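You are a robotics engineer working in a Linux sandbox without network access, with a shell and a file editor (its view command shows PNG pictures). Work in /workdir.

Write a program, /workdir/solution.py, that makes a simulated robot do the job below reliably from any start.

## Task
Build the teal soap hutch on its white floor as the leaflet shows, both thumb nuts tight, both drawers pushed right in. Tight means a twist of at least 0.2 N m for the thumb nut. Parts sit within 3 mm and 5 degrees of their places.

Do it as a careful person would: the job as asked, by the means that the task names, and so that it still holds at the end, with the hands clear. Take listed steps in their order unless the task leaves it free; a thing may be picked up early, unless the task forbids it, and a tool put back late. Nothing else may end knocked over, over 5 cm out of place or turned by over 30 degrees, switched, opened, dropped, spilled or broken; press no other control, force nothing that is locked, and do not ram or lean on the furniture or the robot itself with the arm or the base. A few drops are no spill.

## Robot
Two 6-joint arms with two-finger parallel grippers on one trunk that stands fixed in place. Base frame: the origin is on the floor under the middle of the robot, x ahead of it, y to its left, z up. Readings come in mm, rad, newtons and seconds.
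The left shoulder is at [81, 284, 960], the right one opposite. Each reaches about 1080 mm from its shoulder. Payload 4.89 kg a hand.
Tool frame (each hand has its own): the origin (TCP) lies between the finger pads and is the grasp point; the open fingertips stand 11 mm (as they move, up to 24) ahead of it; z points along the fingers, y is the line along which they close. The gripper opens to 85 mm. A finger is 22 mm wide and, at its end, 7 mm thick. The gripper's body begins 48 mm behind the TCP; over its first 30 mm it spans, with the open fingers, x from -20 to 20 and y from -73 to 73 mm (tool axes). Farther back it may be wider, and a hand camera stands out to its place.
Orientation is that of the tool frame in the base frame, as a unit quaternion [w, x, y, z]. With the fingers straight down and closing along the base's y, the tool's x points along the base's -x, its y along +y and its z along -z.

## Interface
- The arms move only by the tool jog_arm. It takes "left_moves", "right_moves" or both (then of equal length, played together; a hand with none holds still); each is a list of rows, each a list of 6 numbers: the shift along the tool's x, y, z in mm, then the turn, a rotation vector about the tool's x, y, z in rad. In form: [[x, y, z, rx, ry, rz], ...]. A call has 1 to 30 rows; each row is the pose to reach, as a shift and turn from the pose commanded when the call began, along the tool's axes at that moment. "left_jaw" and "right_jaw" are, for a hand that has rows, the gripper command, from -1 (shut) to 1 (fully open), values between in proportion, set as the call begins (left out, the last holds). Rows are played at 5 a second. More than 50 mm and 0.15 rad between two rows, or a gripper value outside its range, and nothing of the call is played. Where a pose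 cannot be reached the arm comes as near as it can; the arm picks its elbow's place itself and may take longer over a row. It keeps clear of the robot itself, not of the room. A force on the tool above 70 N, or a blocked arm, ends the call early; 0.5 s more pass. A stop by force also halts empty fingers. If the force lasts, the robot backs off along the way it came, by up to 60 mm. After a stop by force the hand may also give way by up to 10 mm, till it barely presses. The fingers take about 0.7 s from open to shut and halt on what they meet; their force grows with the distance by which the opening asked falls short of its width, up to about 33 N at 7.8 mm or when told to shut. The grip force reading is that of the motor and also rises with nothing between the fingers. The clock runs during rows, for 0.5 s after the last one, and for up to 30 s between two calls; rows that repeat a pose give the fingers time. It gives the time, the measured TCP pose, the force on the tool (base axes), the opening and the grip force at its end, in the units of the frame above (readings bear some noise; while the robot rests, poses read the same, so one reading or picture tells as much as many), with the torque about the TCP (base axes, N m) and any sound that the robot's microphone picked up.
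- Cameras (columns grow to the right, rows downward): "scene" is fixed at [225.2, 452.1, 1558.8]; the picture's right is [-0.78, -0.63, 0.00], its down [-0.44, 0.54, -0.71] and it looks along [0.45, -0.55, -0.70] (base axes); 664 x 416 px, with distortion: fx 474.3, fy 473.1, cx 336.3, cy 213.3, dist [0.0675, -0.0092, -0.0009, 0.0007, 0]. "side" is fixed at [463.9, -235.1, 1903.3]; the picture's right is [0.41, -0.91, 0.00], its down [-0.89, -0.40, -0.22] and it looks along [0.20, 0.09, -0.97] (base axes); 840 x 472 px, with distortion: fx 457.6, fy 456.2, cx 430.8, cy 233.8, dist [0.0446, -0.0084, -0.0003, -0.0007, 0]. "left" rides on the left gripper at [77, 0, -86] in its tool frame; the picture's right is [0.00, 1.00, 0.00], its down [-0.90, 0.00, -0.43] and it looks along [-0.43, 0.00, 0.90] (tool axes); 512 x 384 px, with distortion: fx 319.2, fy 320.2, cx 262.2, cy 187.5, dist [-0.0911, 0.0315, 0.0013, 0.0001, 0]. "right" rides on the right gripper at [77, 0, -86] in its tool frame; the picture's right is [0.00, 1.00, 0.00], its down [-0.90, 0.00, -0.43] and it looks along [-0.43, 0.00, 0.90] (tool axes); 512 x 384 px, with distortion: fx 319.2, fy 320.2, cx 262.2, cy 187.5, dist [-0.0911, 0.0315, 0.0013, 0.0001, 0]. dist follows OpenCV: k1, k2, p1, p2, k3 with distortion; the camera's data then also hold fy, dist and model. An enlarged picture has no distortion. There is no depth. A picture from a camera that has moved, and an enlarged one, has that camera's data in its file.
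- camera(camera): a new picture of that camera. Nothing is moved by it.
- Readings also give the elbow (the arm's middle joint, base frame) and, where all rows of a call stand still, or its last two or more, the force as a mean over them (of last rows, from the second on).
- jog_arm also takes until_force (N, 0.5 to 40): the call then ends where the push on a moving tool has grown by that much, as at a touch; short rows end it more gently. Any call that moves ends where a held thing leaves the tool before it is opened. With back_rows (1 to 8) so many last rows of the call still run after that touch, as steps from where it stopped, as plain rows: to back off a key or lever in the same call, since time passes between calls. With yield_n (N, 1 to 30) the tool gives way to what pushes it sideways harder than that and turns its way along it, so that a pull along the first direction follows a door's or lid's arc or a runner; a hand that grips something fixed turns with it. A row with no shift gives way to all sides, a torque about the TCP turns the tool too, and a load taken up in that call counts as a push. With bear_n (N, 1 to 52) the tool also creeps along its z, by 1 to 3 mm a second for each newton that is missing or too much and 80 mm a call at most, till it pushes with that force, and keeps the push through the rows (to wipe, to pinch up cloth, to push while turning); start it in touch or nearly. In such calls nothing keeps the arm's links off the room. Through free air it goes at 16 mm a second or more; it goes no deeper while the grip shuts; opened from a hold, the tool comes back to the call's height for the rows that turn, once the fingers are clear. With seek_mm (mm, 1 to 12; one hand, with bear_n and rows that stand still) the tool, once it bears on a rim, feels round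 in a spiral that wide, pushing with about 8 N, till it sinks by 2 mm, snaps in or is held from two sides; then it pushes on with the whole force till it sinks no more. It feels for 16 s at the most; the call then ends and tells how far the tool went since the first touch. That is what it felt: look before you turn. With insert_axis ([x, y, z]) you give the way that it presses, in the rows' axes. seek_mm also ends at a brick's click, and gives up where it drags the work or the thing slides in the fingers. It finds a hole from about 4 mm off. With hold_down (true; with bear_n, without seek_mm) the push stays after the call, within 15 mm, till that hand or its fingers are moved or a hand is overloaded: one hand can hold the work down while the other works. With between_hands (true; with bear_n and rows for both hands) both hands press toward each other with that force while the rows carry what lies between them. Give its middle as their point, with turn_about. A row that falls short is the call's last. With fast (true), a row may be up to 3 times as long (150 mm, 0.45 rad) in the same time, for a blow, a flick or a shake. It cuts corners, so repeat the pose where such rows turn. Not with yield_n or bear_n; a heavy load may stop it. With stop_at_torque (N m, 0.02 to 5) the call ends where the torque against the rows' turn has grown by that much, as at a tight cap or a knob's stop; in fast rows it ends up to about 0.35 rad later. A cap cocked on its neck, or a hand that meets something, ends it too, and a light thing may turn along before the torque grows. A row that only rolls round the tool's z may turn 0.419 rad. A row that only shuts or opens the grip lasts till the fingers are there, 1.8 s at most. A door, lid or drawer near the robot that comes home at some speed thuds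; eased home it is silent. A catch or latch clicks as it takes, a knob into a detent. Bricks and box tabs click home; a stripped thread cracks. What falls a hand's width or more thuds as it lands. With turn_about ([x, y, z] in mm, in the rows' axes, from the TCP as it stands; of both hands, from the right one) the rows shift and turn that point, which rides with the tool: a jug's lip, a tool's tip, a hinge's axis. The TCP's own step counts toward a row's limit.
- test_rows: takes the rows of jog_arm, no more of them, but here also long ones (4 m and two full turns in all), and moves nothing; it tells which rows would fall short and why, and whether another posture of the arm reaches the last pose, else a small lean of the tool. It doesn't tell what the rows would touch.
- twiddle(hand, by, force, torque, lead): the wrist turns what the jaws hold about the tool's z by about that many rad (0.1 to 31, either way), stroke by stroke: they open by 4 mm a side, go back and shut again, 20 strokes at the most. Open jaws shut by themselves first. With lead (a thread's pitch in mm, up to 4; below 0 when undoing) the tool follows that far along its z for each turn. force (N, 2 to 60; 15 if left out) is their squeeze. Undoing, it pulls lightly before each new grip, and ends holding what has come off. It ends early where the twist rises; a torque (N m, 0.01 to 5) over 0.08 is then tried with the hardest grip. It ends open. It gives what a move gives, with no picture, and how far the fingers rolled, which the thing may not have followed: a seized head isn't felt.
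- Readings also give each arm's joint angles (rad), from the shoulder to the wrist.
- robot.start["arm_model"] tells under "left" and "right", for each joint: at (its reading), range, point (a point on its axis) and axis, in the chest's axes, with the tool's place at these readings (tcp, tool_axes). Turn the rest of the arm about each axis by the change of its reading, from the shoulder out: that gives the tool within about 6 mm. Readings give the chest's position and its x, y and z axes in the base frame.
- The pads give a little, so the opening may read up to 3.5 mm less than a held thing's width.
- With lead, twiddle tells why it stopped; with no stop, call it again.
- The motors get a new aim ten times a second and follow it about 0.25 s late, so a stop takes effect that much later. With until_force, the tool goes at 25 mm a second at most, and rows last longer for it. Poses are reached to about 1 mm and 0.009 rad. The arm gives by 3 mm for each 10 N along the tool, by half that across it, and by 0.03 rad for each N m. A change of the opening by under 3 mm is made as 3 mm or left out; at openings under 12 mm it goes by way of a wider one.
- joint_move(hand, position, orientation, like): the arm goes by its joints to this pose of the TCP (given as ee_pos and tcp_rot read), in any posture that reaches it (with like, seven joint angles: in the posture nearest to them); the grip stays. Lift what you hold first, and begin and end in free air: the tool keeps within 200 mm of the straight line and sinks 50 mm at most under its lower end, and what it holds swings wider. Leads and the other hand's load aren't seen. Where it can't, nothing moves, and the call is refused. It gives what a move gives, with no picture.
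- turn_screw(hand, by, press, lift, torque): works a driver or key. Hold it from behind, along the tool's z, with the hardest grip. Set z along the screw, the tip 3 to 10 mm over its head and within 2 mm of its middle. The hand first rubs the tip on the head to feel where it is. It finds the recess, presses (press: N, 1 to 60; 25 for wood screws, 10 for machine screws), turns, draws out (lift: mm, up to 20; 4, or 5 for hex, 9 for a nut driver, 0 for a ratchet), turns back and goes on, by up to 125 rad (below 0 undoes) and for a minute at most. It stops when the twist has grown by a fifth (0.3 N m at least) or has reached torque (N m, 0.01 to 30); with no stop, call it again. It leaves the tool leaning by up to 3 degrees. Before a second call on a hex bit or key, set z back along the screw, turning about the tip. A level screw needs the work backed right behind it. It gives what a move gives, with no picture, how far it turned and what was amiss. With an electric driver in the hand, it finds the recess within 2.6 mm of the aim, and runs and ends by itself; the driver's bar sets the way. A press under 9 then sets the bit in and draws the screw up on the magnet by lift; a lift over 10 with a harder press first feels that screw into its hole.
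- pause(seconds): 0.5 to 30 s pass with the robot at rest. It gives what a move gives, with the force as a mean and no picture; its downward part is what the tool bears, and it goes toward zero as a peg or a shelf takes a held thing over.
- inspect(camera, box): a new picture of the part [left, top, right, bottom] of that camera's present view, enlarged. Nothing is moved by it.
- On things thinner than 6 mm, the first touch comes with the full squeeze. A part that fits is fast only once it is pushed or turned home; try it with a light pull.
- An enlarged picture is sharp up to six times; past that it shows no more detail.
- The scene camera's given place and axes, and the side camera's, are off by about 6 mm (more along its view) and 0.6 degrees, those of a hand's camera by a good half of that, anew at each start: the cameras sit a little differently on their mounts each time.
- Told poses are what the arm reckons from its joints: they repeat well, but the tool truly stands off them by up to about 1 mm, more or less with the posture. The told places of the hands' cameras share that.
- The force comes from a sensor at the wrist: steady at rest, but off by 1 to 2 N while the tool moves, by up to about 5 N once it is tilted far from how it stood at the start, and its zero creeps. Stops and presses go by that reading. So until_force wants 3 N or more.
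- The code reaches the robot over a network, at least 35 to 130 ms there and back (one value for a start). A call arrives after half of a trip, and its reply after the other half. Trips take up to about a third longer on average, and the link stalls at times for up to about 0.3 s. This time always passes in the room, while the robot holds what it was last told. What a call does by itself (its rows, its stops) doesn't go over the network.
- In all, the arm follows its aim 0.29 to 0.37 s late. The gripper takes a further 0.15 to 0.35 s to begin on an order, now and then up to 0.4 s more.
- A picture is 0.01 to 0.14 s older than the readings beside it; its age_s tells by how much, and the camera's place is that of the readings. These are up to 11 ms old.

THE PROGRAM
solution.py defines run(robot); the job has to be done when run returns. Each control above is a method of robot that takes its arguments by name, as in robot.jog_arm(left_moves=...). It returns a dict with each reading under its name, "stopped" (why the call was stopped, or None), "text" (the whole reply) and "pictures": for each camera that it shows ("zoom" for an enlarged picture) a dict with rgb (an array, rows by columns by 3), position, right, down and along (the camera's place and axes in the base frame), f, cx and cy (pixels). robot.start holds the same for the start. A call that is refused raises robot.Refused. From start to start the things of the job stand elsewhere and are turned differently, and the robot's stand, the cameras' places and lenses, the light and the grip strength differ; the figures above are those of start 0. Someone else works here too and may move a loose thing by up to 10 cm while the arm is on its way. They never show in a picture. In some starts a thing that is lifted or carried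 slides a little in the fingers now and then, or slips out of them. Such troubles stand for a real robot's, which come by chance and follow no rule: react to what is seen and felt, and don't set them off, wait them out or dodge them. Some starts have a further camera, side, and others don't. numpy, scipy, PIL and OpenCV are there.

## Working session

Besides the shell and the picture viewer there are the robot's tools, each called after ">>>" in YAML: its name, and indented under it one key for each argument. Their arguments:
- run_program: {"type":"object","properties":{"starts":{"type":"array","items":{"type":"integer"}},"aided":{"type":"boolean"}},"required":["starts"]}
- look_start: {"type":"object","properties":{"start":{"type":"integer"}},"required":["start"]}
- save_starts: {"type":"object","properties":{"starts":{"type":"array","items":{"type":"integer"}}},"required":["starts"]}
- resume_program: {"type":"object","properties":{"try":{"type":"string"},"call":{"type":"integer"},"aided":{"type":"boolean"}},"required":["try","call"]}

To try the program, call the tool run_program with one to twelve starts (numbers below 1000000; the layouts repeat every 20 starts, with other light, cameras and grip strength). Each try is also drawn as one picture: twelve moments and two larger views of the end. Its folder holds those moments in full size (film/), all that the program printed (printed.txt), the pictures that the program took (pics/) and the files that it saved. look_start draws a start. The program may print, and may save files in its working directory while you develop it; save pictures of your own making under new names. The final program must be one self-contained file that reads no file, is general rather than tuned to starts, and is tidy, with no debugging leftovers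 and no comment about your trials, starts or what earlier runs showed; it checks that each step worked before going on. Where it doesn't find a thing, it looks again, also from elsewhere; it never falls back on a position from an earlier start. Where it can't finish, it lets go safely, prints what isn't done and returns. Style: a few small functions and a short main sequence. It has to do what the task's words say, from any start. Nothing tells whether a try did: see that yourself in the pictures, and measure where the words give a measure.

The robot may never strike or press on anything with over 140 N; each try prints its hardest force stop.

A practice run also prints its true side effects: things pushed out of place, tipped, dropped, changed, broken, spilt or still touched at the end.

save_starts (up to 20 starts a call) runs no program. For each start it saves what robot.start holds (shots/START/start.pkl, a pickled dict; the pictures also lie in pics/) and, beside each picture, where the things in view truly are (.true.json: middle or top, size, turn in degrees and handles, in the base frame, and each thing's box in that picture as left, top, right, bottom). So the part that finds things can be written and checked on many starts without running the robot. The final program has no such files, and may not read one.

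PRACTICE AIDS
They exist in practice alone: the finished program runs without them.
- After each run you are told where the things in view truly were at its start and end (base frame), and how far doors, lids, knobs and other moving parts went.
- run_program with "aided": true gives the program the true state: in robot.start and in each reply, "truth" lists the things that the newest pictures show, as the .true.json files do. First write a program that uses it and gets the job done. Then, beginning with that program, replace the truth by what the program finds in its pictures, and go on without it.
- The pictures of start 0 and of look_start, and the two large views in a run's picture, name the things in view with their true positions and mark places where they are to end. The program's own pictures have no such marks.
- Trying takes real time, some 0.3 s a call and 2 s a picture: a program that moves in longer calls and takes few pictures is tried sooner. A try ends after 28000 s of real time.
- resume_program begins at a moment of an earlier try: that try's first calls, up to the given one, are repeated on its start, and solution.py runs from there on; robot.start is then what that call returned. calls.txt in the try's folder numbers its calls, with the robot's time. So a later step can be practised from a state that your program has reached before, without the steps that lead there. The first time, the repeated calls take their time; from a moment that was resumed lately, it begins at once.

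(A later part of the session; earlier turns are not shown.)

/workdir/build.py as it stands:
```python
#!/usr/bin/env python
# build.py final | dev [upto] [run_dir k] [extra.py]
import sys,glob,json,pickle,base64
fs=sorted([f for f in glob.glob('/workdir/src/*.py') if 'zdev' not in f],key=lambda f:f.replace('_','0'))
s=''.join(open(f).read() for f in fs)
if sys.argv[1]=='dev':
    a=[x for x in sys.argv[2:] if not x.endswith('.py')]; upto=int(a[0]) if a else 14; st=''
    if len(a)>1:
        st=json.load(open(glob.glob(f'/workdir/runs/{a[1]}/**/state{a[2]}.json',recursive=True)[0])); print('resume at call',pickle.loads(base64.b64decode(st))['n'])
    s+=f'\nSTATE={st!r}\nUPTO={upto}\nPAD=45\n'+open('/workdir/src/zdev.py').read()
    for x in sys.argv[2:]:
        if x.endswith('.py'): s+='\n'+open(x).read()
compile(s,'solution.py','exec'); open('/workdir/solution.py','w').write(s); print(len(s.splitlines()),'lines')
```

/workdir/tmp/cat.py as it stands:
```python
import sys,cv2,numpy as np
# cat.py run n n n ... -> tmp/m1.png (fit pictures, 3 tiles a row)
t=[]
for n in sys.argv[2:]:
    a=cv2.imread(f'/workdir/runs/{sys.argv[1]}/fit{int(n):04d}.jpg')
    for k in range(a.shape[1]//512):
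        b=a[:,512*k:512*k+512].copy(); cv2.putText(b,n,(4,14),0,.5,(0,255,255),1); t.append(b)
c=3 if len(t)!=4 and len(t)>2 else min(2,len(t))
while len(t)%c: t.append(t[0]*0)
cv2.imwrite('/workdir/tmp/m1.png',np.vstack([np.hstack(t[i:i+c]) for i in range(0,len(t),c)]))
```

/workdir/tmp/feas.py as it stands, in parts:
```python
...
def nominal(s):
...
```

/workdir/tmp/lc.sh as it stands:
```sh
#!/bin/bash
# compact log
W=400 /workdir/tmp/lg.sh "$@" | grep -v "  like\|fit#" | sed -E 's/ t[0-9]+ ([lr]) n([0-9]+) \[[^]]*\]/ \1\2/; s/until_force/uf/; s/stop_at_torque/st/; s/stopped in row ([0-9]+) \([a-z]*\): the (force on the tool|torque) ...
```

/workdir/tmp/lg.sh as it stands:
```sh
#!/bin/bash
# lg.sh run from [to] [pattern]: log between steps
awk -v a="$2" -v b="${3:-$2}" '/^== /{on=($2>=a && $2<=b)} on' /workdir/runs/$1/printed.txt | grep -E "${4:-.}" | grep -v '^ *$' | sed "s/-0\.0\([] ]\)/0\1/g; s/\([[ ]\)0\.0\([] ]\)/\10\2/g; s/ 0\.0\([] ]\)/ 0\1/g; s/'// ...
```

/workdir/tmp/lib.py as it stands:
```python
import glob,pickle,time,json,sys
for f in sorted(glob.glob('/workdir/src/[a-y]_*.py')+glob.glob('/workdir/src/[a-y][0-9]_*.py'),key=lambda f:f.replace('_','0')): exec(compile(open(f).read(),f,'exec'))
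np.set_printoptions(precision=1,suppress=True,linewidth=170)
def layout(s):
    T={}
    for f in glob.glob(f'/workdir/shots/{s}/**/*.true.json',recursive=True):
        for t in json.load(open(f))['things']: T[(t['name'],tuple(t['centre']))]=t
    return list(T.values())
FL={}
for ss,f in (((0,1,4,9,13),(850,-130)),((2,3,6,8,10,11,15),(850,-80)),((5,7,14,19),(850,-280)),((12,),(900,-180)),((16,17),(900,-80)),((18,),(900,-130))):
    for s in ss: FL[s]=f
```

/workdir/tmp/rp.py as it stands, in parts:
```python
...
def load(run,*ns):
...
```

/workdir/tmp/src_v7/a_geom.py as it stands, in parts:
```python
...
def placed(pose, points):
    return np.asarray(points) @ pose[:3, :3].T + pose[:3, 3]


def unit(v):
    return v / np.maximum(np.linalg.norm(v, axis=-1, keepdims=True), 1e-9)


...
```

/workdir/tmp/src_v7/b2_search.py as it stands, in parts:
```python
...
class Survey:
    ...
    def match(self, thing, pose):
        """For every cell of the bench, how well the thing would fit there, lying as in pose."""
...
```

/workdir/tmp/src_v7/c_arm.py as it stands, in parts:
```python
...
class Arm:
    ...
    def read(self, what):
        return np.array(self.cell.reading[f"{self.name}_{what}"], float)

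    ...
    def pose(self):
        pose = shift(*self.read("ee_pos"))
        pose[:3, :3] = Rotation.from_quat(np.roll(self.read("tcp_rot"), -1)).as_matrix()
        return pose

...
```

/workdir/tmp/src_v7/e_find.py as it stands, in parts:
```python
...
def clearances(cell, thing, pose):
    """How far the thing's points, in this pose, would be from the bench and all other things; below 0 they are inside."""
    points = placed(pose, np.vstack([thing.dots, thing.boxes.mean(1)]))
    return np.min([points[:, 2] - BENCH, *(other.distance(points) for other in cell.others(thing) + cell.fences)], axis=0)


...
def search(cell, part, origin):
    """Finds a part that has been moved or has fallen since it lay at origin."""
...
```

```bash
cd /workdir; ls -d tmp/src_v*; ls runs/026_start80 | head -8; sed -n '/^def panel_ways/,/^def roof_ways/p' runs/026_start80/solution.py; sed -n '/^def feet_in/,/^def reach_under/p' runs/026_start80/solution.py; for r in runs/025_* runs/026_*; do s=$(basename $r); echo "$s $(tmp/lg.sh $s 6 6 'plan back|feet|leant' | sed -E 's/^ *//; s/  +/ /g; s/plan back panel: //' | cut -c1-60 | tr '\n' ';' | cut -c1-300)"; done
```

```text
tmp/src_v1
tmp/src_v2
tmp/src_v3
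tmp/src_v4
tmp/src_v5
tmp/src_v6
tmp/src_v7
calls.txt
film
film.png
fit0008.jpg
fit0028.jpg
fit0036.jpg
fit0041.jpg
fit0049.jpg
def panel_ways(grip):
    """The panel is set into the mouths of its grooves leaning, and drawn against their front walls.
    An arm that is too short to hold it upright then pushes it upright with loosened fingers."""
    def leaning(lean):
        return [shift(x, 0, CHEEK_HEIGHT + z) @ turn_at(-3 * X, Y, -lean) for x, z in ((2, 8), (2, -2), (-1, -3.5))]

    def pushed(lean):
        tilts = turn(Y, -lean), turn_at(grip.point, Y, -lean - 15)
        return [shift(z=CHEEK_HEIGHT - 3) @ tilt @ shift((LOOSE - grip.width) / 2) for tilt in tilts]

    return [Way(0, leaning(9), lower_in, [shift(z=z) for z in (CHEEK_HEIGHT - 5, CHEEK_HEIGHT - 20, 80, 0)]),
            *(Way(7 + lean / 3, leaning(lean), stand_up, pushed(lean)) for lean in range(9, 28, 3))]


def roof_ways(grip):
def feet_in(cell, plan):
    """Tells whether both corners of the leaning panel are seen in the grooves."""
    measure_grip(cell, plan)
    heights = placed(inv(plan.goal.pose) @ plan.arm.load.pose, plan.arm.load.corners)[:, 2]
    print("  feet", heights.reshape(2, 2, 2).min((0, 2)) - CHEEK_HEIGHT)
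    return heights.reshape(2, 2, 2).min((0, 2)).max() < CHEEK_HEIGHT - 1.6


def lower_in(cell, plan, way):
    return feet_in(cell, plan) and follow(plan.arm, way.after, lambda: set_down(cell, plan, way))


def reach_under(cell, arm, part):
025_start60 
025_start62 left cost 9.4 pt [0 -20 126] tilt 40 lean 18 16.3s;feet [-3.5 -3.9];
025_start63 
025_start65 right cost 5.6 pt [0 0 126] tilt 40 lean 9 48.7s;feet [-3.2 -3.4];
025_start66 left cost 9.5 pt [0 -20 126] tilt 40 lean 18 32.6s;feet [-0.5 -1.3];feet [-2.7 -3.2];right cost 9.7 pt [0 0 136] tilt 50 lean 9 17.1s;feet [-10.3 -2.9];None 7.5s;
025_start67 right cost 5.7 pt [0 0 126] tilt 40 lean 9 53.3s;feet [-0.5 -0.4];feet [-3.7 -3.2];
025_start69 left cost 11.0 pt [0 -20 126] tilt 40 lean 24 27.9s;feet [-3.7 -3.4];
025_start72 right cost 15.0 pt [0 60 126] tilt 50 lean 18 10.0s;feet [-3.3 -4. ];
025_start74 right cost 5.6 pt [0 0 126] tilt 40 lean 9 56.7s;feet [-3.2 -3.6];
025_start76 
025_start77 left cost 13.0 pt [0 20 126] tilt 40 lean 27 13.2s;feet [-3. -2.7];
025_start78 left cost 17.7 pt [0 60 126] tilt 40 lean 27 21.5s;feet [-2.9 -3.7];
026_start80 right cost 13.6 pt [0 40 136] tilt 60 lean 9 lower_in 15.7s;feet [-4.1 -4.6];
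026_start81 right cost 12.9 pt [0 40 136] tilt 60 lean 9 lower_in 11.2s;feet [-0.3 -3.7];feet [-1.3 -2.2];feet [-0.7 -2.2];feet [-1.3 -4.2];feet [-1.6 -2.3];feet [-1.5 -4.4];right cost 13.4 pt [0 40 136] tilt 60 lean 9 lower_in 8.7s;feet [-3.5 -1.9];
026_start82 left cost 16.3 pt [0 -20 126] tilt 40 lean 18 stand_up 13.7s;feet [-3.1 -2.2];#198 t468 r n16 [54.9 0 36.8 0 15.0 0] {until_force: 10} -> ;#199 t471 r n7 [20.4 0 -22.3 0 0 0] {until_force: 10} -> [88;
026_start83 left cost 16.3 pt [0 20 126] tilt 40 lean 18 stand_up 18.0s;feet [-1. -1.];feet [-1.2 -1. ];feet [-1.3 -2.9];feet [-0.7 -0.6];feet [-0.7 -0.4];feet [-1.4 -3.2];left cost 16.3 pt [0 -20 126] tilt 40 lean 18 stand_up 8.9s;feet [-0.7 -1.2];feet [-4.3 -4.1];#337 t664 r n16 [54.9 0 36.8 0 15.0 0] {until_
026_start85 right cost 11.5 pt [0 -20 126] tilt 50 lean 9 lower_in 30.2s;feet [ 0.1 -4.8];feet [-3.1 -5.1];
026_start86 left cost 16.5 pt [0 -20 126] tilt 40 lean 18 stand_up 20.3s;feet [ 0.4 -0.5];feet [-2.7 -3. ];#239 t535 r n16 [54.9 0 36.8 0 15.0 0] {until_force: 10} -> ;#240 t537 r n7 [20.4 0 -22.3 0 0 0] {until_force: 10} -> [88;
026_start87 
026_start92 right cost 21.8 pt [0 60 126] tilt 50 lean 18 stand_up 7.9s;feet [-3.4 -4.3];
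026_start94 right cost 12.7 pt [0 -20 126] tilt 50 lean 9 lower_in 29.3s;feet [-1.1 -4. ];feet [-3.5 -3.6];
026_start96 left cost 20.4 pt [0 -20 126] tilt 40 lean 27 stand_up 7.6s;feet [-2.7 -1.9];#198 t460 r n16 [54.9 0 36.8 0 15.0 0] {until_force: 10} -> ;#199 t462 r n7 [20.4 0 -22.3 0 0 0] {until_force: 10} -> [94;
026_start97 left cost 20.3 pt [0 -20 126] tilt 40 lean 27 stand_up 8.8s;feet [-2.7 -2.9];#198 t472 r n16 [54.9 0 36.8 0 15.0 0] {until_force: 10} -> ;#199 t474 r n7 [20.4 0 -22.3 0 0 0] {until_force: 10} -> [93;
026_start98 left cost 24.1 pt [0 -40 126] tilt 40 lean 27 stand_up 16.5s;feet [-2. -2.2];
```

```bash
cd /workdir; python tmp/cat.py 029_start147 199 217
```

```text
(no output)
```

View /workdir/tmp/m1.png

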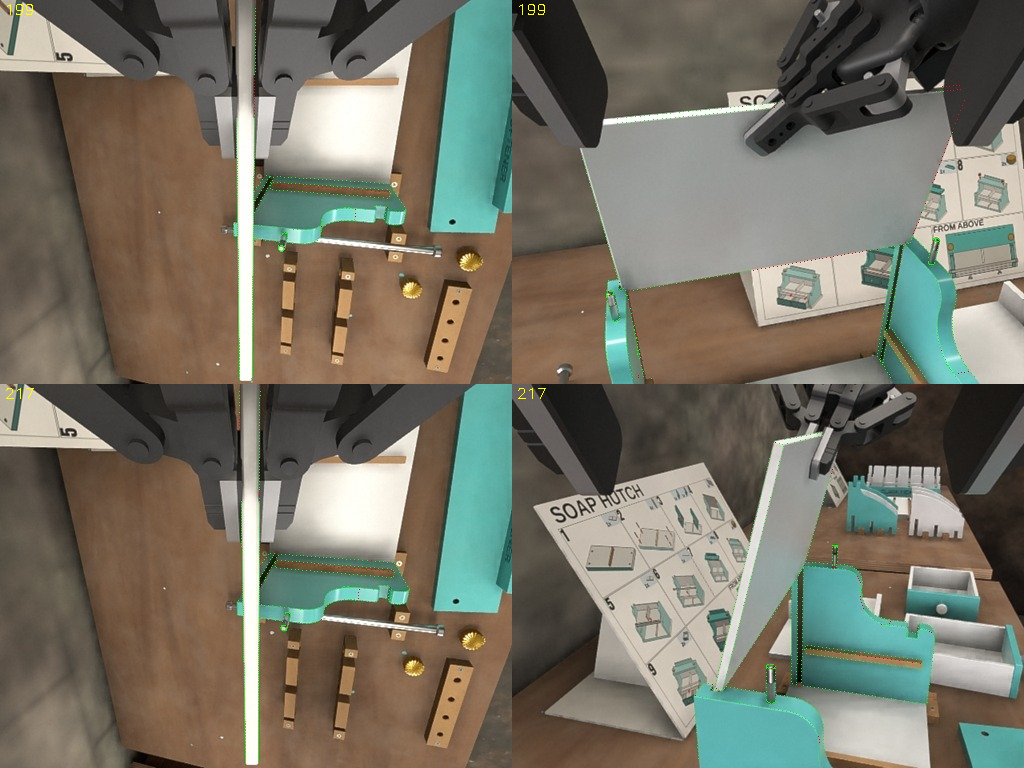

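```bash
cd /workdir; cat > tmp/fails.py <<'E'
import re,sys,glob
for f in sorted(glob.glob(f'/workdir/runs/{sys.argv[1]}*/printed.txt')):
    T=open(f).read(); summ=T.strip().split('\n')[-1]
    for blk in re.split(r'^== ',T,flags=re.M)[1:]:
        k=blk.split()[0]; L=blk.split('\n')
        if not re.search('INJECT|LOST|Trying',blk) or k=='6' or k not in sys.argv[2].split(','): continue
        out=[]
        for l in L:
            if m:=re.match(r'\s*INJECT drop .* at (\[.*\])',l): out.append('I'+re.sub(r'\.\d','',m[1]))
            elif m:=re.match(r'\s*#(\d+) LOST .* at (\[.*?\])',l): out.append('N'+re.sub(r'\.\d','',m[2]))
            elif m:=re.match(r'\s*truth (.*) mine \[(.*)\]',l):
                import numpy as np
                mine=np.array(m[2].split(),float); t=min(eval(m[1]) or [([0,0,0],0,0)],key=lambda q:np.linalg.norm(mine-q[0])); out.append(f"T{[int(v) for v in t[0]]}{t[1]:.0f}/{t[2]} e{np.linalg.norm(mine-t[0]):.0f}")
            elif m:=re.match(r'\s*PLAN (\w)\w+ cost (\d+) w(\S+) .*tilt (\d+) (home|\[.*\])',l): out.append(f"{m[1]}{m[2]}{'' if m[5]=='home' else '>spot'}")
            elif m:=re.match(r'<run_path>.Failure: (.*)',l): out.append('FAIL '+m[1][:14])
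        print(f.split('/')[-2][-3:],k,' '.join(out)[:260])
E
for k in 1,4,5 7 8 9 10,11 12,13; do python tmp/fails.py 029 $k; done
```

```text
141 5 l1 N[841 219 941] T[838, 216, 840]-90/0 e1 l1
143 1 r2 N[778 -219 873] T[756, -256, 744]97/90 e1 FAIL no hand gets a
157 5 l1 N[897 202 999] T[916, 135, 780]85/105 e1 FAIL no hand gets a
140 7 r1 I[663 -126 1105] T[224, -86, 67]171/147 e972 FAIL the shelf was 
141 7 r1 N[911 -440 806] T[910, -440, 761]-95/0 e1 r1 I[832 -321 1063] T[764, -535, 768]15/167 e1 FAIL no hand gets a
142 7 r2 I[889 -369 1032] T[893, -369, 767]95/3 e3 r2
143 7 r1 I[903 -421 899] T[902, -424, 761]-90/0 e2 r1
145 7 r1 I[843 -489 1062] T[1028, -551, 821]179/137 e325 FAIL the shelf was 
146 7 r1 I[662 -78 1040] T[420, 244, 21]99/0 e963 FAIL the shelf was 
147 7 r1 I[912 -616 932] T[912, -618, 761]-91/0 e3 r1
149 7 r1 I[919 -484 998] T[919, -485, 761]-93/0 e2 r1
152 7 r1 I[862 -346 1073] T[696, -313, 802]-61/12 e2 r1
156 7 r2 I[882 -361 964] T[979, -369, 767]-85/3 e1 r1
158 7 r19 N[931 -450 930] T[965, -454, 761]89/0 e2 r15
140 8 r1 I[822 -33 1089] T[784, -68, 813]-114/48 e281 FAIL the rod was no
141 8 r1 I[817 -48 1095] T[836, -41, 845]-154/44 e117 FAIL the rod was no
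142 8 l2 I[736 51 1096] T[-127, -140, 8]-64/81 e1403 FAIL the rod was no
143 8 l2 I[703 -27 1141] T[756, -13, 754]-92/90 e5 FAIL no hand gets a
145 8 r1 I[844 -65 961] T[845, -65, 769]0/45 e2 r1
146 8 l2 I[734 71 1093] T[694, 37, 760]-44/160 e1 r11
147 8 r2 I[785 -80 918] T[763, -79, 775]1/10 e2 r3
149 8 r2 I[776 46 1025] T[775, 44, 748]8/46 e2 FAIL no hand gets a
152 8 r2 I[806 -41 1062] T[-174, 111, 8]-132/93 e1302 FAIL the rod was no
156 8 l3 I[739 -51 1079] T[748, -50, 761]-91/1 e3 FAIL no hand gets a
158 8 r3 I[874 74 863] T[874, 75, 777]0/0 e2 r3
141 9 r5 r5 T[890, -117, 921]-87/14 e29 FAIL no hand gets a
142 9 r7 T[638, -82, 761]-90/0 e2 r6
158 9 r19 T[683, -133, 761]-102/0 e1 r19 T[702, -154, 761]-103/0 e2 r19
140 10 r6 I[684 69 830] T[683, 70, 748]-155/0 e3 r6
140 11 l7 I[870 5 1091] T[829, -108, 766]-137/0 e1 r10 T[829, -108, 766]-137/0 e1 r9 T[829, -108, 766]-137/0 e1 r9 T[829, -108, 766]-137/0 e1 r9
141 10 r3 I[847 -209 1061] T[805, -150, 771]79/90 e1 FAIL no hand gets a
141 11 l5 I[869 3 1032] T[805, -150, 771]79/90 e1 FAIL no hand gets a
142 10 r6 I[697 55 924] T[681, 183, 748]118/180 e1 l14>spot l17>spot r6
142 11 l7 I[743 213 914] T[710, 173, 748]78/0 e1 l7
143 10 r6 I[714 35 904] T[668, -4, 748]-26/180 e1 r13>spot l13>spot r16
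143 11 l7 I[789 143 978] T[711, 300, 748]17/0 e2 l7
145 10 r6 I[848 -357 1064] T[826, -358, 766]-180/180 e2 FAIL no hand gets a
145 11 r7 I[743 -35 913] T[826, -358, 766]-180/180 e1 FAIL no hand gets a
146 10 r6 I[791 -88 950] T[848, -15, 771]58/90 e1 FAIL no hand gets a
146 11 l7 I[801 78 964] T[943, 177, 753]100/90 e1 FAIL no hand gets a
147 10 r6 N[646 -45 901] T[666, -36, 753]118/90 e1 l26>spot r6
147 11 r6 I[870 -142 1065] T[698, -155, 748]69/180 e3 l13>spot r13>spot r19
149 10 r6 I[647 52 824] T[606, 48, 748]-175/180 e2 r13>spot FAIL no hand gets a
149 11 l7 I[694 137 879] T[643, 48, 753]91/90 e2 r21>spot l21
152 10 r6 I[679 -73 853] T[679, -74, 748]-65/0 e1 r6
152 11 r8 I[879 7 1016] T[841, 66, 753]54/90 e3 FAIL no hand gets a
156 10 r7 I[716 81 850] T[716, 81, 748]-53/0 e1 r7
156 11 l8 I[843 162 922] T[843, 161, 748]-105/0 e1 l10
158 10 r7 I[768 17 961] T[728, -105, 748]136/180 e2 r13>spot l13>spot r17
158 11 l9 I[769 119 904] T[771, 119, 748]67/0 e1 l9
140 12 r1 I[721 -384 799] T[703, -384, 765]-86/0 e2 r1
140 13 r1 I[665 -194 939] T[618, -175, 765]-83/0 e5 FAIL no hand gets a
141 12 r1 I[710 -230 889] T[715, -330, 771]-113/6 e1 r1 r1 r1 r1 r1 FAIL the drawer doe
141 13 r1 T[657, -78, 782]-91/17 e2 r1 I[667 -105 786] T[652, -95, 777]-89/11 e2 r1 FAIL the drawer doe
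142 12 r1 I[722 -297 951] T[670, -281, 765]-66/0 e2 r1
142 13 r1 I[683 -170 967] T[618, -159, 765]-54/0 e2 r1
143 12 r1 I[679 -46 966] T[597, -43, 765]-63/0 e1 l1
143 13 r1 I[700 -465 1030] T[723, -525, 765]55/0 e1 r1
145 12 r1 I[689 -279 964] T[645, -241, 765]-81/0 e1 r1
145 13 r1 I[680 -366 967] T[838, -215, 783]-90/0 e307 FAIL the drawer was
146 12 r1 I[699 -108 963] T[673, -116, 765]-86/0 e2 r1 FAIL the drawer doe
146 13 r1 I[706 -493 950] T[698, -476, 765]-169/0 e3 FAIL no hand gets a
147 12 r1 I[719 -539 830] T[699, -542, 765]-94/0 e2 r1
147 13 r1 I[736 -687 953] T[743, -633, 765]-136/0 e2 r1
149 12 r1 I[666 -63 970] T[639, -59, 765]-83/0 e2 r1
149 13 r1 I[726 -591 825] T[710, -583, 765]-137/0 e1 r1
152 12 r1 T[708, -425, 765]-83/0 e2 r1 I[724 -147 896] T[720, -145, 765]-83/0 e2 r1
152 13 r1 I[756 -372 892] T[778, -375, 774]-118/9 e1 r1
156 12 r1 I[745 -69 1044] T[687, -41, 765]-120/0 e1 l1
156 13 r1 I[754 -433 954] T[791, -436, 765]101/0 e2 r1
158 12 r1 I[768 -384 860] T[744, -394, 765]-69/0 e2 r1
158 13 r1 I[716 -194 984] T[679, -162, 765]-87/0 e2 r1
```

```bash
cd /workdir; cat tmp/d2.py; cat tmp/v2.py | head -30; sed -n 1,40p tmp/feas.py; for s in 157 143 149 156 146 152 140; do echo $s $(grep -E "close look#|no hand" runs/029_start$s/printed.txt | grep -B1 "Failure: no hand" | grep "close look" | sed -E 's/.*look#([0-9]+).*/\1/'); done
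```

```text
from feas import *
def cell_at(run,layout,n):
    c,parts=nominal(layout); d=pickle.load(open(f'/workdir/runs/{run}/snap{n:04d}.pkl','rb'))
    pool=list(c.things)
    for name,P,h in d['things']:
        t=min([t for t in pool if t.name==name],key=lambda t:min(np.linalg.norm(t.pose[:2,3]-P[:2,3]),np.linalg.norm(t.home.pose[:2,3]-P[:2,3]) if h and hasattr(t,'home') else 1e9)); pool.remove(t); t.pose=P
    return c,parts
def why(c,part,grips):
    for g in grips:
        for arm in c.arms:
            best=None
            for al in part.alike:
                pose=part.pose@al@g.pose; near=[pose,pose@shift(z=-30),pose@shift(z=-70)]; sp=min(arm.spare(p) for p in near)
                if sp<4: continue
                G=np.min([arm.gaps(p,wider(g),c.obstacles()) for p in near],0); k=G.argmin()
                o=(G[k],(['bench']+[t.name for t in c.obstacles()])[k],round(sp))
                best=o if best is None else max(best,o)
            print(g.width,g.point,round(np.degrees(np.arccos(-g.pose[2,2]))),arm.name,best)
if __name__=='__main__':
    c,parts=cell_at('026_start87',7,51); p=parts[0]
    ax=unit(np.array([-0.98,0.18,0])); p.pose=shift(712.3,-29.2,743.8)@turn(Z,169.6)@turn(Y,90)@shift(z=-17.5)
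    why(c,p,[g for g in p.grips if g.cost>=RARE])
    print(c.span)
    for spot in itertools.islice(spots(c,p,p.rests[0]),12):
        with imagined({p:spot.pose}): on=choose(c,p,p.home,40)
        pl=choose(c,p,spot,RARE+14); print(spot.pose[:3,3],spot.pose[:3,2],on and on.cost,pl and pl.cost)
from rp import *
def change(picture, earlier):
    size=tuple(picture.size)
    rays=np.dstack([*(np.indices(size[::-1])[::-1]-picture.centre[:,None,None])/picture.f,np.ones(size[::-1])])@picture.pose[:3,:3].T
    spots=picture.pose[:3,3]+rays*((BENCH+10-picture.pose[2,3])/np.minimum(rays[...,2:],-0.1))
    old=cv2.remap(earlier.lab,earlier.project(spots)[0].astype(np.float32),None,cv2.INTER_LINEAR,borderMode=cv2.BORDER_REPLICATE)
    new,old=(np.dstack([60*np.log(l[...,0]+16),100*l[...,1:]/(l[...,:1]+16)]).astype(np.float32) for l in (picture.lab,old))
    drift=cv2.medianBlur(np.uint8((2*(new-old)+128).clip(0,255)),41)/2-64
    new=new-drift; k=np.ones((3,3))
    d=np.maximum(np.maximum(new-cv2.dilate(old,k),cv2.erode(old,k)-new),0)
    return np.linalg.norm(d,axis=2)
if __name__=='__main__':
    ims=[]
    for run,pairs in (('025_start60',((3,37),(7,41))),('025_start63',((3,37),(7,41),(4,38))),('025_start72',((3,108),))):
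        for a,b in pairs:
            A,B=load(run,a,b)[0]; c=change(B,A); print(apart(A.pose,B.pose),np.percentile(c,[50,90,99,99.9]))
            ims.append(np.uint8(np.dstack([c*20]*3).clip(0,255)[::-1,::-1]*0.8+0.2*B.rgb[::-1,::-1,::-1]))
    sheet(ims,3)
from lib import *
class C(Cell):
    def __init__(s): pass
import os; ONLY=[x for x in os.environ.get('ONLY','').split(',') if x]
def nominal(s):
    c=C(); c.reading=pickle.load(open(f'/workdir/shots/{s}/start.pkl','rb')); c.arms=[Arm(c,'left',1),Arm(c,'right',-1)]
    F=shift(*FL[s],740); c.floor=Thing('floor',floor_shape(),F); T=layout(s)
    P=lambda t:shift(*t['centre'][:2],740)@turn(Z,t['yaw']+90)
    get=lambda n:sorted([t for t in T if t['name']==n],key=lambda t:t['centre'][1])
    parts=[]
    def add(p,pose): p.pose=pose; parts.append(p)
    for h,y in zip(HOLES,PEGS): add(dowel(h),F@shift(-200,355+y,5))
    add(cheek('right cheek',-1),F@shift(-20,279.5,5)); add(cheek('left cheek',1),F@shift(-20,349.5,5))
    add(panel(),F@shift(-15,415,5)@turn(Z,90))
    for t in get('divided shelf')[:1]: add(shelf(),P(t))
    add(rod(),F@shift(-5,215,29)@turn(Z,90))
    for t in get('hutch roof')[:1]: add(roof(),P(t))
    for t,side in zip(get('thumb nut'),(-1,1)): add(nut(side),P(t))
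    for t,side in zip(get('token drawer')[::-1],(1,-1)): add(drawer(side),P(t)@shift(8.5))
    c.things=[c.floor,Thing('dowel strip',strip_shape(),F@shift(-200,355,5)),Thing('comb',comb_shape(),parts[4].pose),Thing('rests',rests_shape(),parts[8].pose)]+parts
    c.fences=[Thing("leaflet", [box("white", (200, 400), both(1400), (0, 280))], F)]; c.unseen=[]; settle(c,parts)
    return c,parts
def show(p,pl):
    a=pl.arm; tk=p.pose@pl.take@pl.grip.pose; tilt=np.degrees(np.arccos(-pl.grip.pose[2,2])); lean=np.degrees(np.arccos(min(1,pl.way.held[0][2,2])))
    return f'{p.name[:6]}:{a.name[0]} c{pl.cost:.0f} y{pl.grip.point[1]:.0f} t{tilt:.0f} l{lean:.0f} sp{a.spare(tk):.0f}/{min(a.spare(w@pl.grip.pose) for w in pl.way.held+list(pl.way.after)):.0f}'+(' '+pl.way.finish.__name__ if p.name=='back panel' else '')
if __name__=='__main__':
  for s in map(int,sys.argv[1:]):
    c,parts=nominal(s); o=f'{s} {FL[s]}'; t0=time.time()
    def move(pl,p):
        global o
        o+=f' | DETOUR {pl.way.finish.__name__} {show(p,pl)} by {pl.goal.pose[:2,3]-p.pose[:2,3]} yaw {np.degrees(np.arctan2(pl.goal.pose[1,0],pl.goal.pose[0,0])):.0f} {time.time()-t0:.0f}s'; p.pose=pl.goal.pose
    try:
        pl=way_aside(c,parts[9],parts[:9])
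        if pl: move(pl,parts[9])
        for p in parts:
            if not ONLY or p.name in ONLY:
                pl=way_home(c,p)
                if pl.goal is not p.home: move(pl,p); pl=way_home(c,p)
                if p.name!='dowel' or pl.cost>8: o+=' | '+show(p,pl)
            p.pose=p.home.pose
157
143 783
149 671
156 980
146
152 636
140
```

```bash
cd /workdir; python build.py dev >/dev/null; cat > tmp/cases.py <<'E'
import re,glob,pickle,sys
sys.path.insert(0,'/workdir/tmp')
from d2 import *
def case(run,k):
    """the cell just after the last search of step k, with the part where the program saw it"""
    T=open(f'/workdir/runs/{run}/printed.txt').read(); blk=[b for b in re.split(r'^== ',T,flags=re.M)[1:] if b.split()[0]==str(k)][-1]
    n=int(re.findall(r'close look#(\d+)',blk)[-1]); lay=int(run.split('start')[1])%20
    c,parts=nominal(lay); d=pickle.load(open(f'/workdir/runs/{run}/snap{n:04d}.pkl','rb')); pool=list(c.things); c.hutch=[c.floor]
    for name,P,h in d['things']:
        t=min([t for t in pool if t.name==name],key=lambda t:np.linalg.norm(t.home.pose[:2,3]-P[:2,3]) if h and hasattr(t,'home') else (1000*(t is parts[k] and len([q for q in pool if q.name==name])>1 and False)+np.linalg.norm(t.pose[:2,3]-P[:2,3]))); pool.remove(t); t.pose=P
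        if h and t is not c.floor: c.hutch.append(t)
    for t in pool: c.things.remove(t)
    m=re.findall(r'close look#\d+ \S+ \[(.*?)\] \[(.*?)\]',blk)[-1]; mid,up=(np.array(v.split(),float) for v in m)
    part=min([p for p in parts if p.name==parts[k].name and p in c.things and p not in c.hutch],key=lambda p:np.linalg.norm(placed(p.pose,p.corners.mean(0))-mid))
    cand=re.findall(r'cands \S+?@\[(.*?)\](-?\d+)/(\d+)',blk)[-1]; yaw=float(cand[1])
    up=unit(up); x=np.array([np.cos(np.radians(yaw)),np.sin(np.radians(yaw)),0]); 
    x=unit(x-up*(x@up)) if abs(up[2])<0.5 and part.size>50 else unit(np.r_[x[:2],-(x@up)/up[2]]) if abs(up[2])>0.2 else unit(np.cross(up,Z))
    P=np.eye(4); P[:3,:3]=np.c_[x,np.cross(up,x),up]; P[:3,3]=mid-P[:3,:3]@part.corners.mean(0)
    if part.name!='rod': part.pose=P
    return c,parts,part,n
CASES=[('028_start136',5),('029_start157',5),('029_start143',1),('029_start143',8),('029_start149',8),('029_start156',8),('029_start146',11),('029_start152',11),('029_start149',10),('029_start140',13),('029_start146',13),('029_start141',7)]
if __name__=='__main__':
    import cv2
    ims=[]
    for run,k in CASES:
        c,parts,part,n=case(run,k); print(run,k,n,part.name,np.round(placed(part.pose,part.corners.mean(0))),np.round(part.pose[:3,:3].T,2).tolist(),round(clearances(c,part,part.pose).min(),1))
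        im=cv2.imread(f'/workdir/runs/{run}/fit{n:04d}.jpg'); w=im.shape[1]//4; im=cv2.resize(im[:,:w],(400,300)); cv2.putText(im,f'{run[-3:]} {k}',(4,16),0,0.6,(0,255,255),2); ims.append(im)
    cv2.imwrite('/workdir/tmp/m1.png',np.vstack([np.hstack(ims[i:i+4]) for i in range(0,12,4)]))
E
cd tmp; python cases.py
```

```text
028_start136 5 104 left cheek [891. 174. 790.] [[0.99, 0.17, 0.0], [-0.02, 0.12, -0.99], [-0.17, 0.98, 0.12]] -2.1
029_start157 5 173 left cheek [917. 136. 780.] [[0.99, 0.1, 0.0], [0.02, -0.26, 0.97], [0.1, -0.96, -0.26]] -1.7
029_start143 1 75 dowel [ 756. -255.  744.] [[0.13, -0.99, 0.0], [0.01, 0.0, -1.0], [0.99, 0.13, 0.01]] 0.1
029_start143 8 329 rod [761. -12. 756.] [[-1.0, 0.0, 0.01], [-0.0, -1.0, -0.01], [0.01, -0.01, 1.0]] -2.2
029_start149 8 305 rod [774.  45. 750.] [[-0.12, 0.99, 0.01], [-0.99, -0.12, 0.01], [0.01, -0.01, 1.0]] 0.3
029_start156 8 528 rod [747. -51. 759.] [[1.0, -0.02, -0.02], [0.02, 1.0, 0.0], [0.02, -0.0, 1.0]] -3.2
029_start146 11 440 thumb nut [942. 176. 753.] [[-0.17, 0.99, 0.0], [-0.08, -0.01, -1.0], [-0.98, -0.17, 0.08]] -0.9
029_start152 11 535 thumb nut [840.  64. 754.] [[0.56, 0.83, -0.0], [-0.02, 0.02, -1.0], [-0.83, 0.56, 0.03]] 0.7
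029_start149 10 356 thumb nut [606.  50. 748.] [[1.0, -0.02, -0.01], [-0.02, -1.0, 0.0], [-0.01, 0.0, -1.0]] -0.9
029_start140 13 805 drawer [ 620. -173.  761.] [[0.99, 0.12, -0.01], [0.12, -0.99, -0.01], [-0.01, 0.01, -1.0]] -3.4
029_start146 13 523 drawer [ 697. -475.  762.] [[0.21, -0.98, -0.01], [-0.98, -0.21, -0.0], [-0.0, 0.01, -1.0]] -1.8
029_start141 7 282 shelf [ 764. -536.  767.] [[0.26, -0.97, 0.0], [-0.94, -0.25, 0.23], [-0.22, -0.06, -0.97]] -0.4
```

View /workdir/tmp/m1.png

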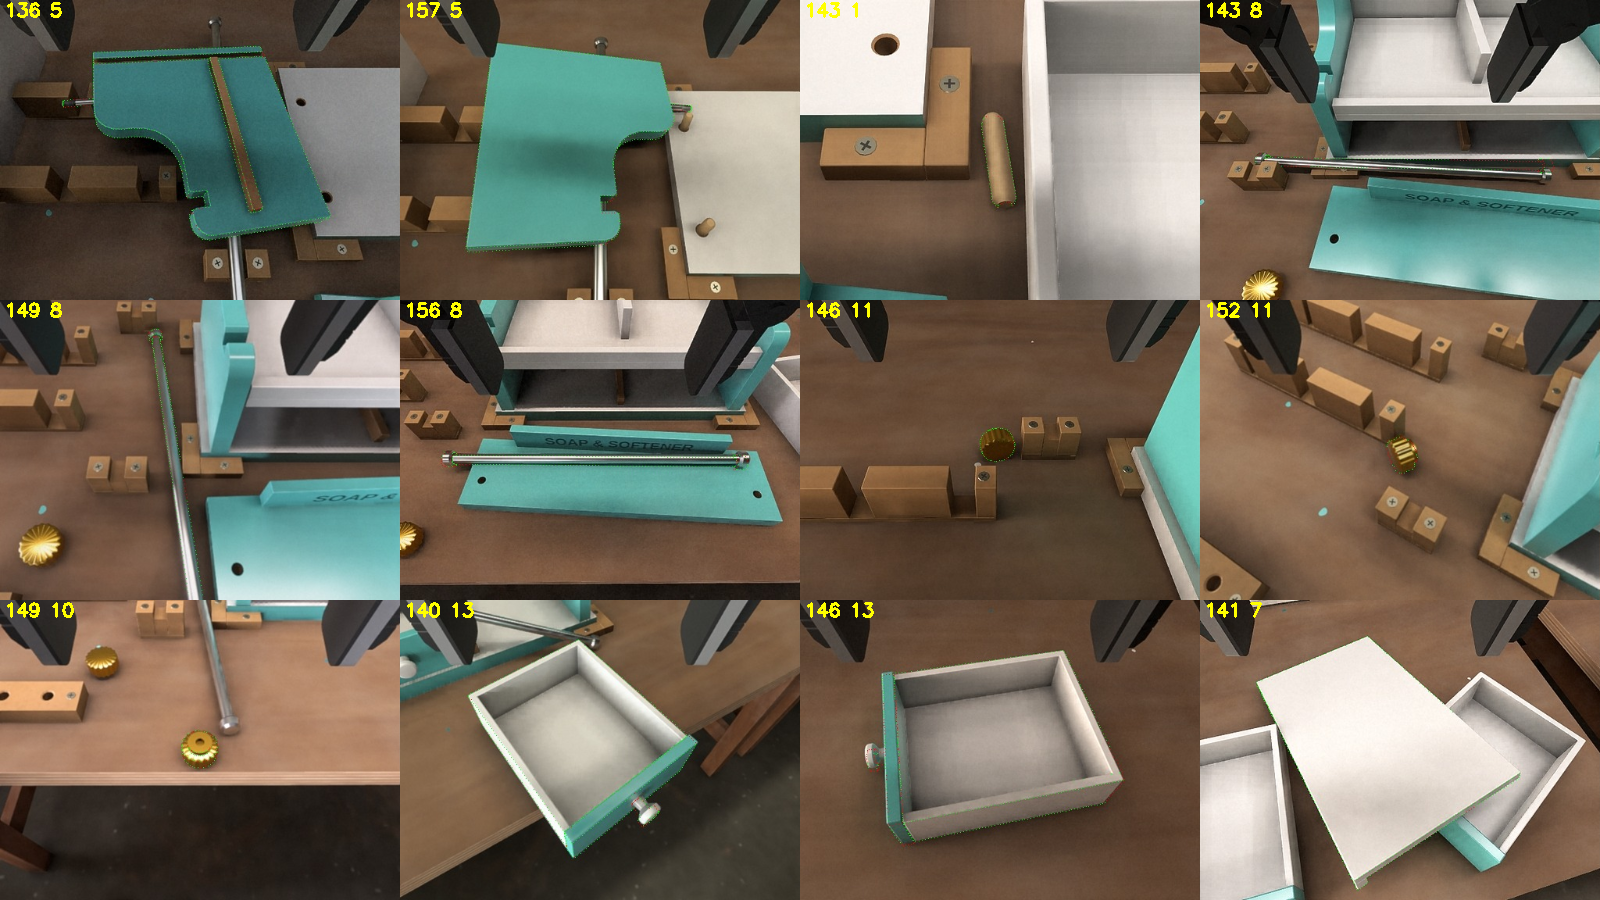

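```bash
cd /workdir; tmp/lg.sh 029_start140 13 13 "cands|close" | cut -c1-150; tmp/lg.sh 029_start146 13 13 "cands|close"| cut -c1-150; echo; W=140 tmp/lc.sh 029_start158 9 | awk '/^== 9/{n++} n==2' | grep -v "^cands\|jaw: 1.0" | head -50
```

```text
 cands 0.68@[628 -172 787]7/179 0.66@[627 -173 742]8/1 0.63@[627 -173 741]8/0 0.55@[628 -172 788]-173/179
 cands 0.68@[629 -172 786]7/179
  close look#805 0.68 [620.1 -173.3 761.4] [-0.01 0.01 -1.00]
 cands 0.68@[629 -172 786]7/179 0.00@[666 -194 939]-0/0
 cands 0.82@[699 -484 787]-79/179 0.77@[699 -483 741]-79/0 0.77@[699 -483 740]-79/0 0.48@[699 -483 787]102/178
 cands 0.74@[699 -484 787]-78/179
  close look#523 0.74 [697.1 -475.0 762.4] [-0.00 0.01 -1.00]
 cands 0.74@[699 -484 787]-78/179 0.00@[708 -494 951]-78/1

== 9 roof from call 315
plan roof: right cost 18.6 pt [0 -15 4] tilt 30 lean 4 set_down 15.6s
PLAN right cost 19 w75 play 14 skew 0 tilt 30 home set_down
#319 r1  -> [723.2 -179.9 801.8] F[-0.4 -0.2 1.0] T[-0.05 -0.06 0.02] o85.0
#320 r10 {uf: 8} -> [728.0 -156.7 760.3] F[-1.3 -0.5 0.6] T[0.02 -0.16 -0.05] o85.0
#321 r3 {jaw: -1.0} -> [727.8 -156.8 760.6] F[-1.8 -0.3 4.5] T[-0.04 -0.29 -0.16] o76.0
#322 r4  -> [727.3 -157.0 790.5] F[0 -0.1 0.4] T[-0.06 -0.07 -0.06] o66.0 stopped in row 4 (righ): the held thing left the tool; the command
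#323 r16  -> [932.4 -144.3 1005.9] F[-0.6 0.7 -2.0] T[-0.13 -0.16 -0.02] o8.8
meas#326 roof held err [29.3 -1.2 31.9] rel [29.4 -1.9 31.9] tilt 4 yaw -90.0 [-15.6 1.6 61.4 0 -4.0 0]
meas#330 roof held err [29.6 -0.5 31.6] rel [29.7 -1.2 31.6] tilt 4 yaw -90.0 [-15.4 1.3 61.1 -0.1 -3.9 -0.1]
Trying again: the roof does not sit right in the fingers.
#331 r16  -> [711.3 -156.8 813.7] F[-0.9 0.3 -1.6] T[-0.12 -0.18 -0.05] o8.8
meas#334 roof held err [32.3 -9.1 32.3] rel  tilt 0 yaw -102.0 [-14.5 -3.3 54.8 0.1 0.1 -0.2]
meas#338 roof held err [32.9 -8.9 31.8] rel  tilt 0 yaw -102.0 [-14.0 -2.9 54.4 0.1 0.1 -0.1]
Trying again: the roof does not sit right in the fingers.
#339 r20 {uf: 4} -> [711.6 -156.9 790.7] F[-1.2 0 0.2] T[0.06 -0.24 -0.08] o8.8 STOP11
#340 r3 {jaw: -0.46} -> [711.6 -156.9 790.8] F[-1.2 0.1 0] T[0.01 -0.17 -0.06] o22.4
#341 r9 {uf: 5} -> [708.2 -176.0 825.5] F[-0.7 0.7 0.6] T[-0.14 -0.10 -0.07] o22.4
close look#358 0.96 [684.2 -132.8 761.1] [-0.00 -0.00 1.00]
truth [([683.0, -133.0, 761.0], -102.0, 0)] mine [684.2 -132.8 761.1]
plan roof: right cost 18.6 pt [0 -15 4] tilt 30 lean 4 set_down 18.8s
PLAN right cost 19 w75 play 14 skew 0 tilt 30 home set_down
Trying again: the roof is not where it was.
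#361 r9 {uf: 5} -> [670.2 -200.9 855.4] F[0.1 0.6 0] T[-0.08 0.02 0.00] o85.0
close look#378 0.96 [703.3 -153.0 761.1] [-0.00 -0.00 1.00]
truth [([702.0, -154.0, 761.0], -103.0, 0)] mine [703.3 -153.0 761.1]
plan roof: right cost 18.6 pt [0 -15 4] tilt 30 lean 4 set_down 19.5s
PLAN right cost 19 w75 play 14 skew 0 tilt 30 home set_down
#381 r1  -> [694.7 -190.4 801.4] F[-0.5 0.9 0.5] T[-0.17 -0.08 -0.04] o85.0
#382 r10 {uf: 8} -> [700.5 -167.0 759.5] F[-0.4 -0.5 0.4] T[0.06 -0.05 0.04] o85.0
#383 r3 {jaw: -1.0} -> [700.3 -167.2 759.7] F[0.5 0.2 0.8] T[-0.18 0.13 0.04] o76.8
#384 r4  -> [700.8 -167.2 789.4] F[-1.3 0.3 -1.7] T[-0.07 -0.15 -0.07] o76.8
#385 r21  -> [931.9 -144.4 1003.4] F[0.1 -0.5 -1.5] T[-0.02 0.00 0.05] o76.4
meas#388 roof held err [0.3 0.7 -0.6] rel [0.4 0 -0.7] tilt 4 yaw -91.0 [-15.5 -0.4 60.9 0.2 -4.1 -0.4]
#389 r5  -> [947.3 -144.9 975.9] F[0.3 0 -2.2] T[-0.05 0.01 0.05] o76.4
meas#393 roof held err [0.1 0.3 0.1] rel [0.3 -0.4 0.1] tilt 4 yaw -90.0 [-0.7 -0.8 32.6 0.2 -4.2 0.1]
#394 r1 {uf: 7} -> [947.4 -143.8 976.2] F[-0.8 0 -2.3] T[-0.01 -0.10 -0.03] o76.4
#395 r10 {uf: 7} -> [947.9 -144.3 963.8] F[-0.4 -0.8 -1.2] T[-0.02 -0.03 0.00] o76.4
#396 r11 {uf: 7} -> [948.2 -144.4 945.0] F[0 0.5 -1.3] T[-0.18 0.02 0.04] o76.4
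#397 r12 {uf: 4} -> [947.9 -144.4 944.6] F[-0.3 -0.2 -1.2] T[-0.15 -0.01 0.01] o76.4 STOP4
#399 r9 {uf: 5} -> [946.1 -164.3 978.9] F[-0.9 -0.5 0.3] T[0.03 -0.10 -0.06] o85.0
meas#401 roof free err [0 0.5 0.1] rel [0.1 -0.2 0.1] tilt 0 yaw -90.0 [-0.3 -0.7 -0.4 0.1 -0.1 -0.1]
```

```bash
cd /workdir; W=150 tmp/lc.sh 029_start149 10 | grep -v "^cands\|jaw: 1.0" | sed -n '/^PLAN.*\[/,$p' | head -28; grep -h leant runs/029*/printed.txt | cut -c1-30,120-330 | head; for s in 152 156 158 142 143 140 147 149; do echo $s $(tmp/lg.sh 029_start$s 10 11 "twist [0-9]" | tr -d '\n' | sed 's/  twist//g') gap $(tmp/lg.sh 029_start$s 12 13 "  gap" | cut -c7-11| tr '\n' ' '); done
```

```text
PLAN right cost 13 w27 play 14 skew 0 tilt 135 [634.9 47.2 753.5] set_down
#358 r30 {jaw: -0.04} -> [546.0 52.0 817.2] F[-0.9 0 0.6] T[-0.04 -0.09 0.09] o41.8
#359 r1 {jaw: -0.04} -> [546.0 51.9 817.3] F[-0.7 -0.2 0.3] T[-0.03 -0.10 0.10] o41.8
#361 r1  -> [562.1 49.3 801.2] F[-0.8 1.1 1.8] T[-0.15 0.03 -0.03] o41.8
#362 r10 {uf: 8} -> [596.0 48.4 767.1] F[-0.8 0.8 1.2] T[-0.13 -0.02 0.00] o41.8
#363 r3 {jaw: -1.0} -> [595.9 48.6 767.4] F[-0.7 0.7 1.2] T[-0.09 -0.06 0.02] o26.6
#364 r3  -> [595.5 48.3 796.6] F[-0.2 -0.2 -0.4] T[-0.04 -0.06 0.09] o26.6
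#365 r30  -> [624.5 47.2 843.3] F[-2.1 0.2 1.2] T[-0.07 -0.09 0.06] o26.6
#366 r3  -> [624.2 46.6 793.4] F[-0.7 1.1 0.7] T[-0.16 0.02 -0.03] o26.6
meas#369 nut held err [1.0 0.7 0] rel  tilt 90 yaw 87.0 [-29.4 -0.5 0.7 0.4 0.2 -179.9]
#370 r5  -> [638.3 47.6 769.3] F[-3.1 1.7 11.2] T[-0.43 -0.10 -0.07] o26.6
meas#374 nut held err [0.3 0.1 0.5] rel  tilt 90 yaw 91.0 [-5.9 0.9 15.1 -1.1 -0.3 179.8]
#375 r1 {uf: 7} -> [638.6 47.6 769.2] F[-2.2 1.9 11.5] T[-0.42 -0.08 -0.06] o26.6
#376 r9 {uf: 7} -> [630.0 46.5 769.5] F[-1.0 -0.1 2.1] T[-0.10 0.03 0.06] o26.6 STOP9
#377 r2  -> [637.4 47.6 769.3] F[-5.1 0.1 12.8] T[-0.39 -0.07 -0.04] o26.6
#378 r1  -> [637.5 47.7 769.2] F[-4.0 0.1 11.1] T[-0.37 -0.12 -0.08] o26.6
#379 r4  -> [623.6 47.1 791.6] F[-0.1 0.9 0.3] T[-0.14 0.04 -0.02] o26.6
meas#381 nut held err [1.0 0.7 -0.9] rel  tilt 91 yaw 86.0 [-27.6 0.4 -0.3 0.1 0.5 179.8]
#382 r5  -> [637.6 47.5 769.2] F[-5.4 0.4 11.4] T[-0.37 -0.06 -0.06] o26.6
meas#386 nut held err [0.7 0.4 -0.3] rel  tilt 90 yaw 89.0 [-5.1 1.1 14.4 -0.6 0.3 179.5]
#387 r1 {uf: 7} -> [638.1 47.5 769.2] F[-3.6 0.8 11.7] T[-0.36 -0.05 -0.04] o26.6
#388 r10 {uf: 7} -> [633.1 46.5 769.3] F[-1.1 0.3 1.3] T[-0.11 -0.07 0.02] o26.6 STOP9
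#389 r1  -> [637.5 47.2 769.4] F[-3.9 -0.3 11.4] T[-0.31 -0.06 0.03] o26.6
#390 r1  -> [637.6 47.2 769.4] F[-3.4 -0.2 10.9] T[-0.30 -0.12 0.02] o26.6
#391 r4  -> [623.6 46.4 791.9] F[-0.7 0.4 0.6] T[-0.09 0.01 0.03] o26.6
meas#393 nut held err [1.0 0.9 -0.8] rel  tilt 91 yaw 84.0 [-27.7 -0.3 -0.3 0.1 0 -179.7]
#394 r4  -> [637.3 47.3 769.3] F[-5.1 0.2 11.3] T[-0.32 -0.05 -0.01] o26.6
meas#398 nut held err [0.3 0.4 0.2] rel  tilt 90 yaw 87.0 [-5.6 0.2 14.0 -0.5 -0.1 180.0]
152 0.2 0.3 0.32 gap -0.10 -0.64
156 0.31 0.31 0.07 0.05 0.05 0.04 0.04 0.54 gap -1.17 -1.09
158 0.41 0.34 0.35 gap -0.37 -0.46
142 0.03 0.45 0.46 gap -0.59 -0.70
143 0.41 0.29 0.29 gap -0.13 -0.81
140 0.42 0.42 gap -1.84
147 0.37 0.34 0.48 gap -0.03 -0.36
149 0.03 0.34 0.32 gap 0.500 -0.27
```

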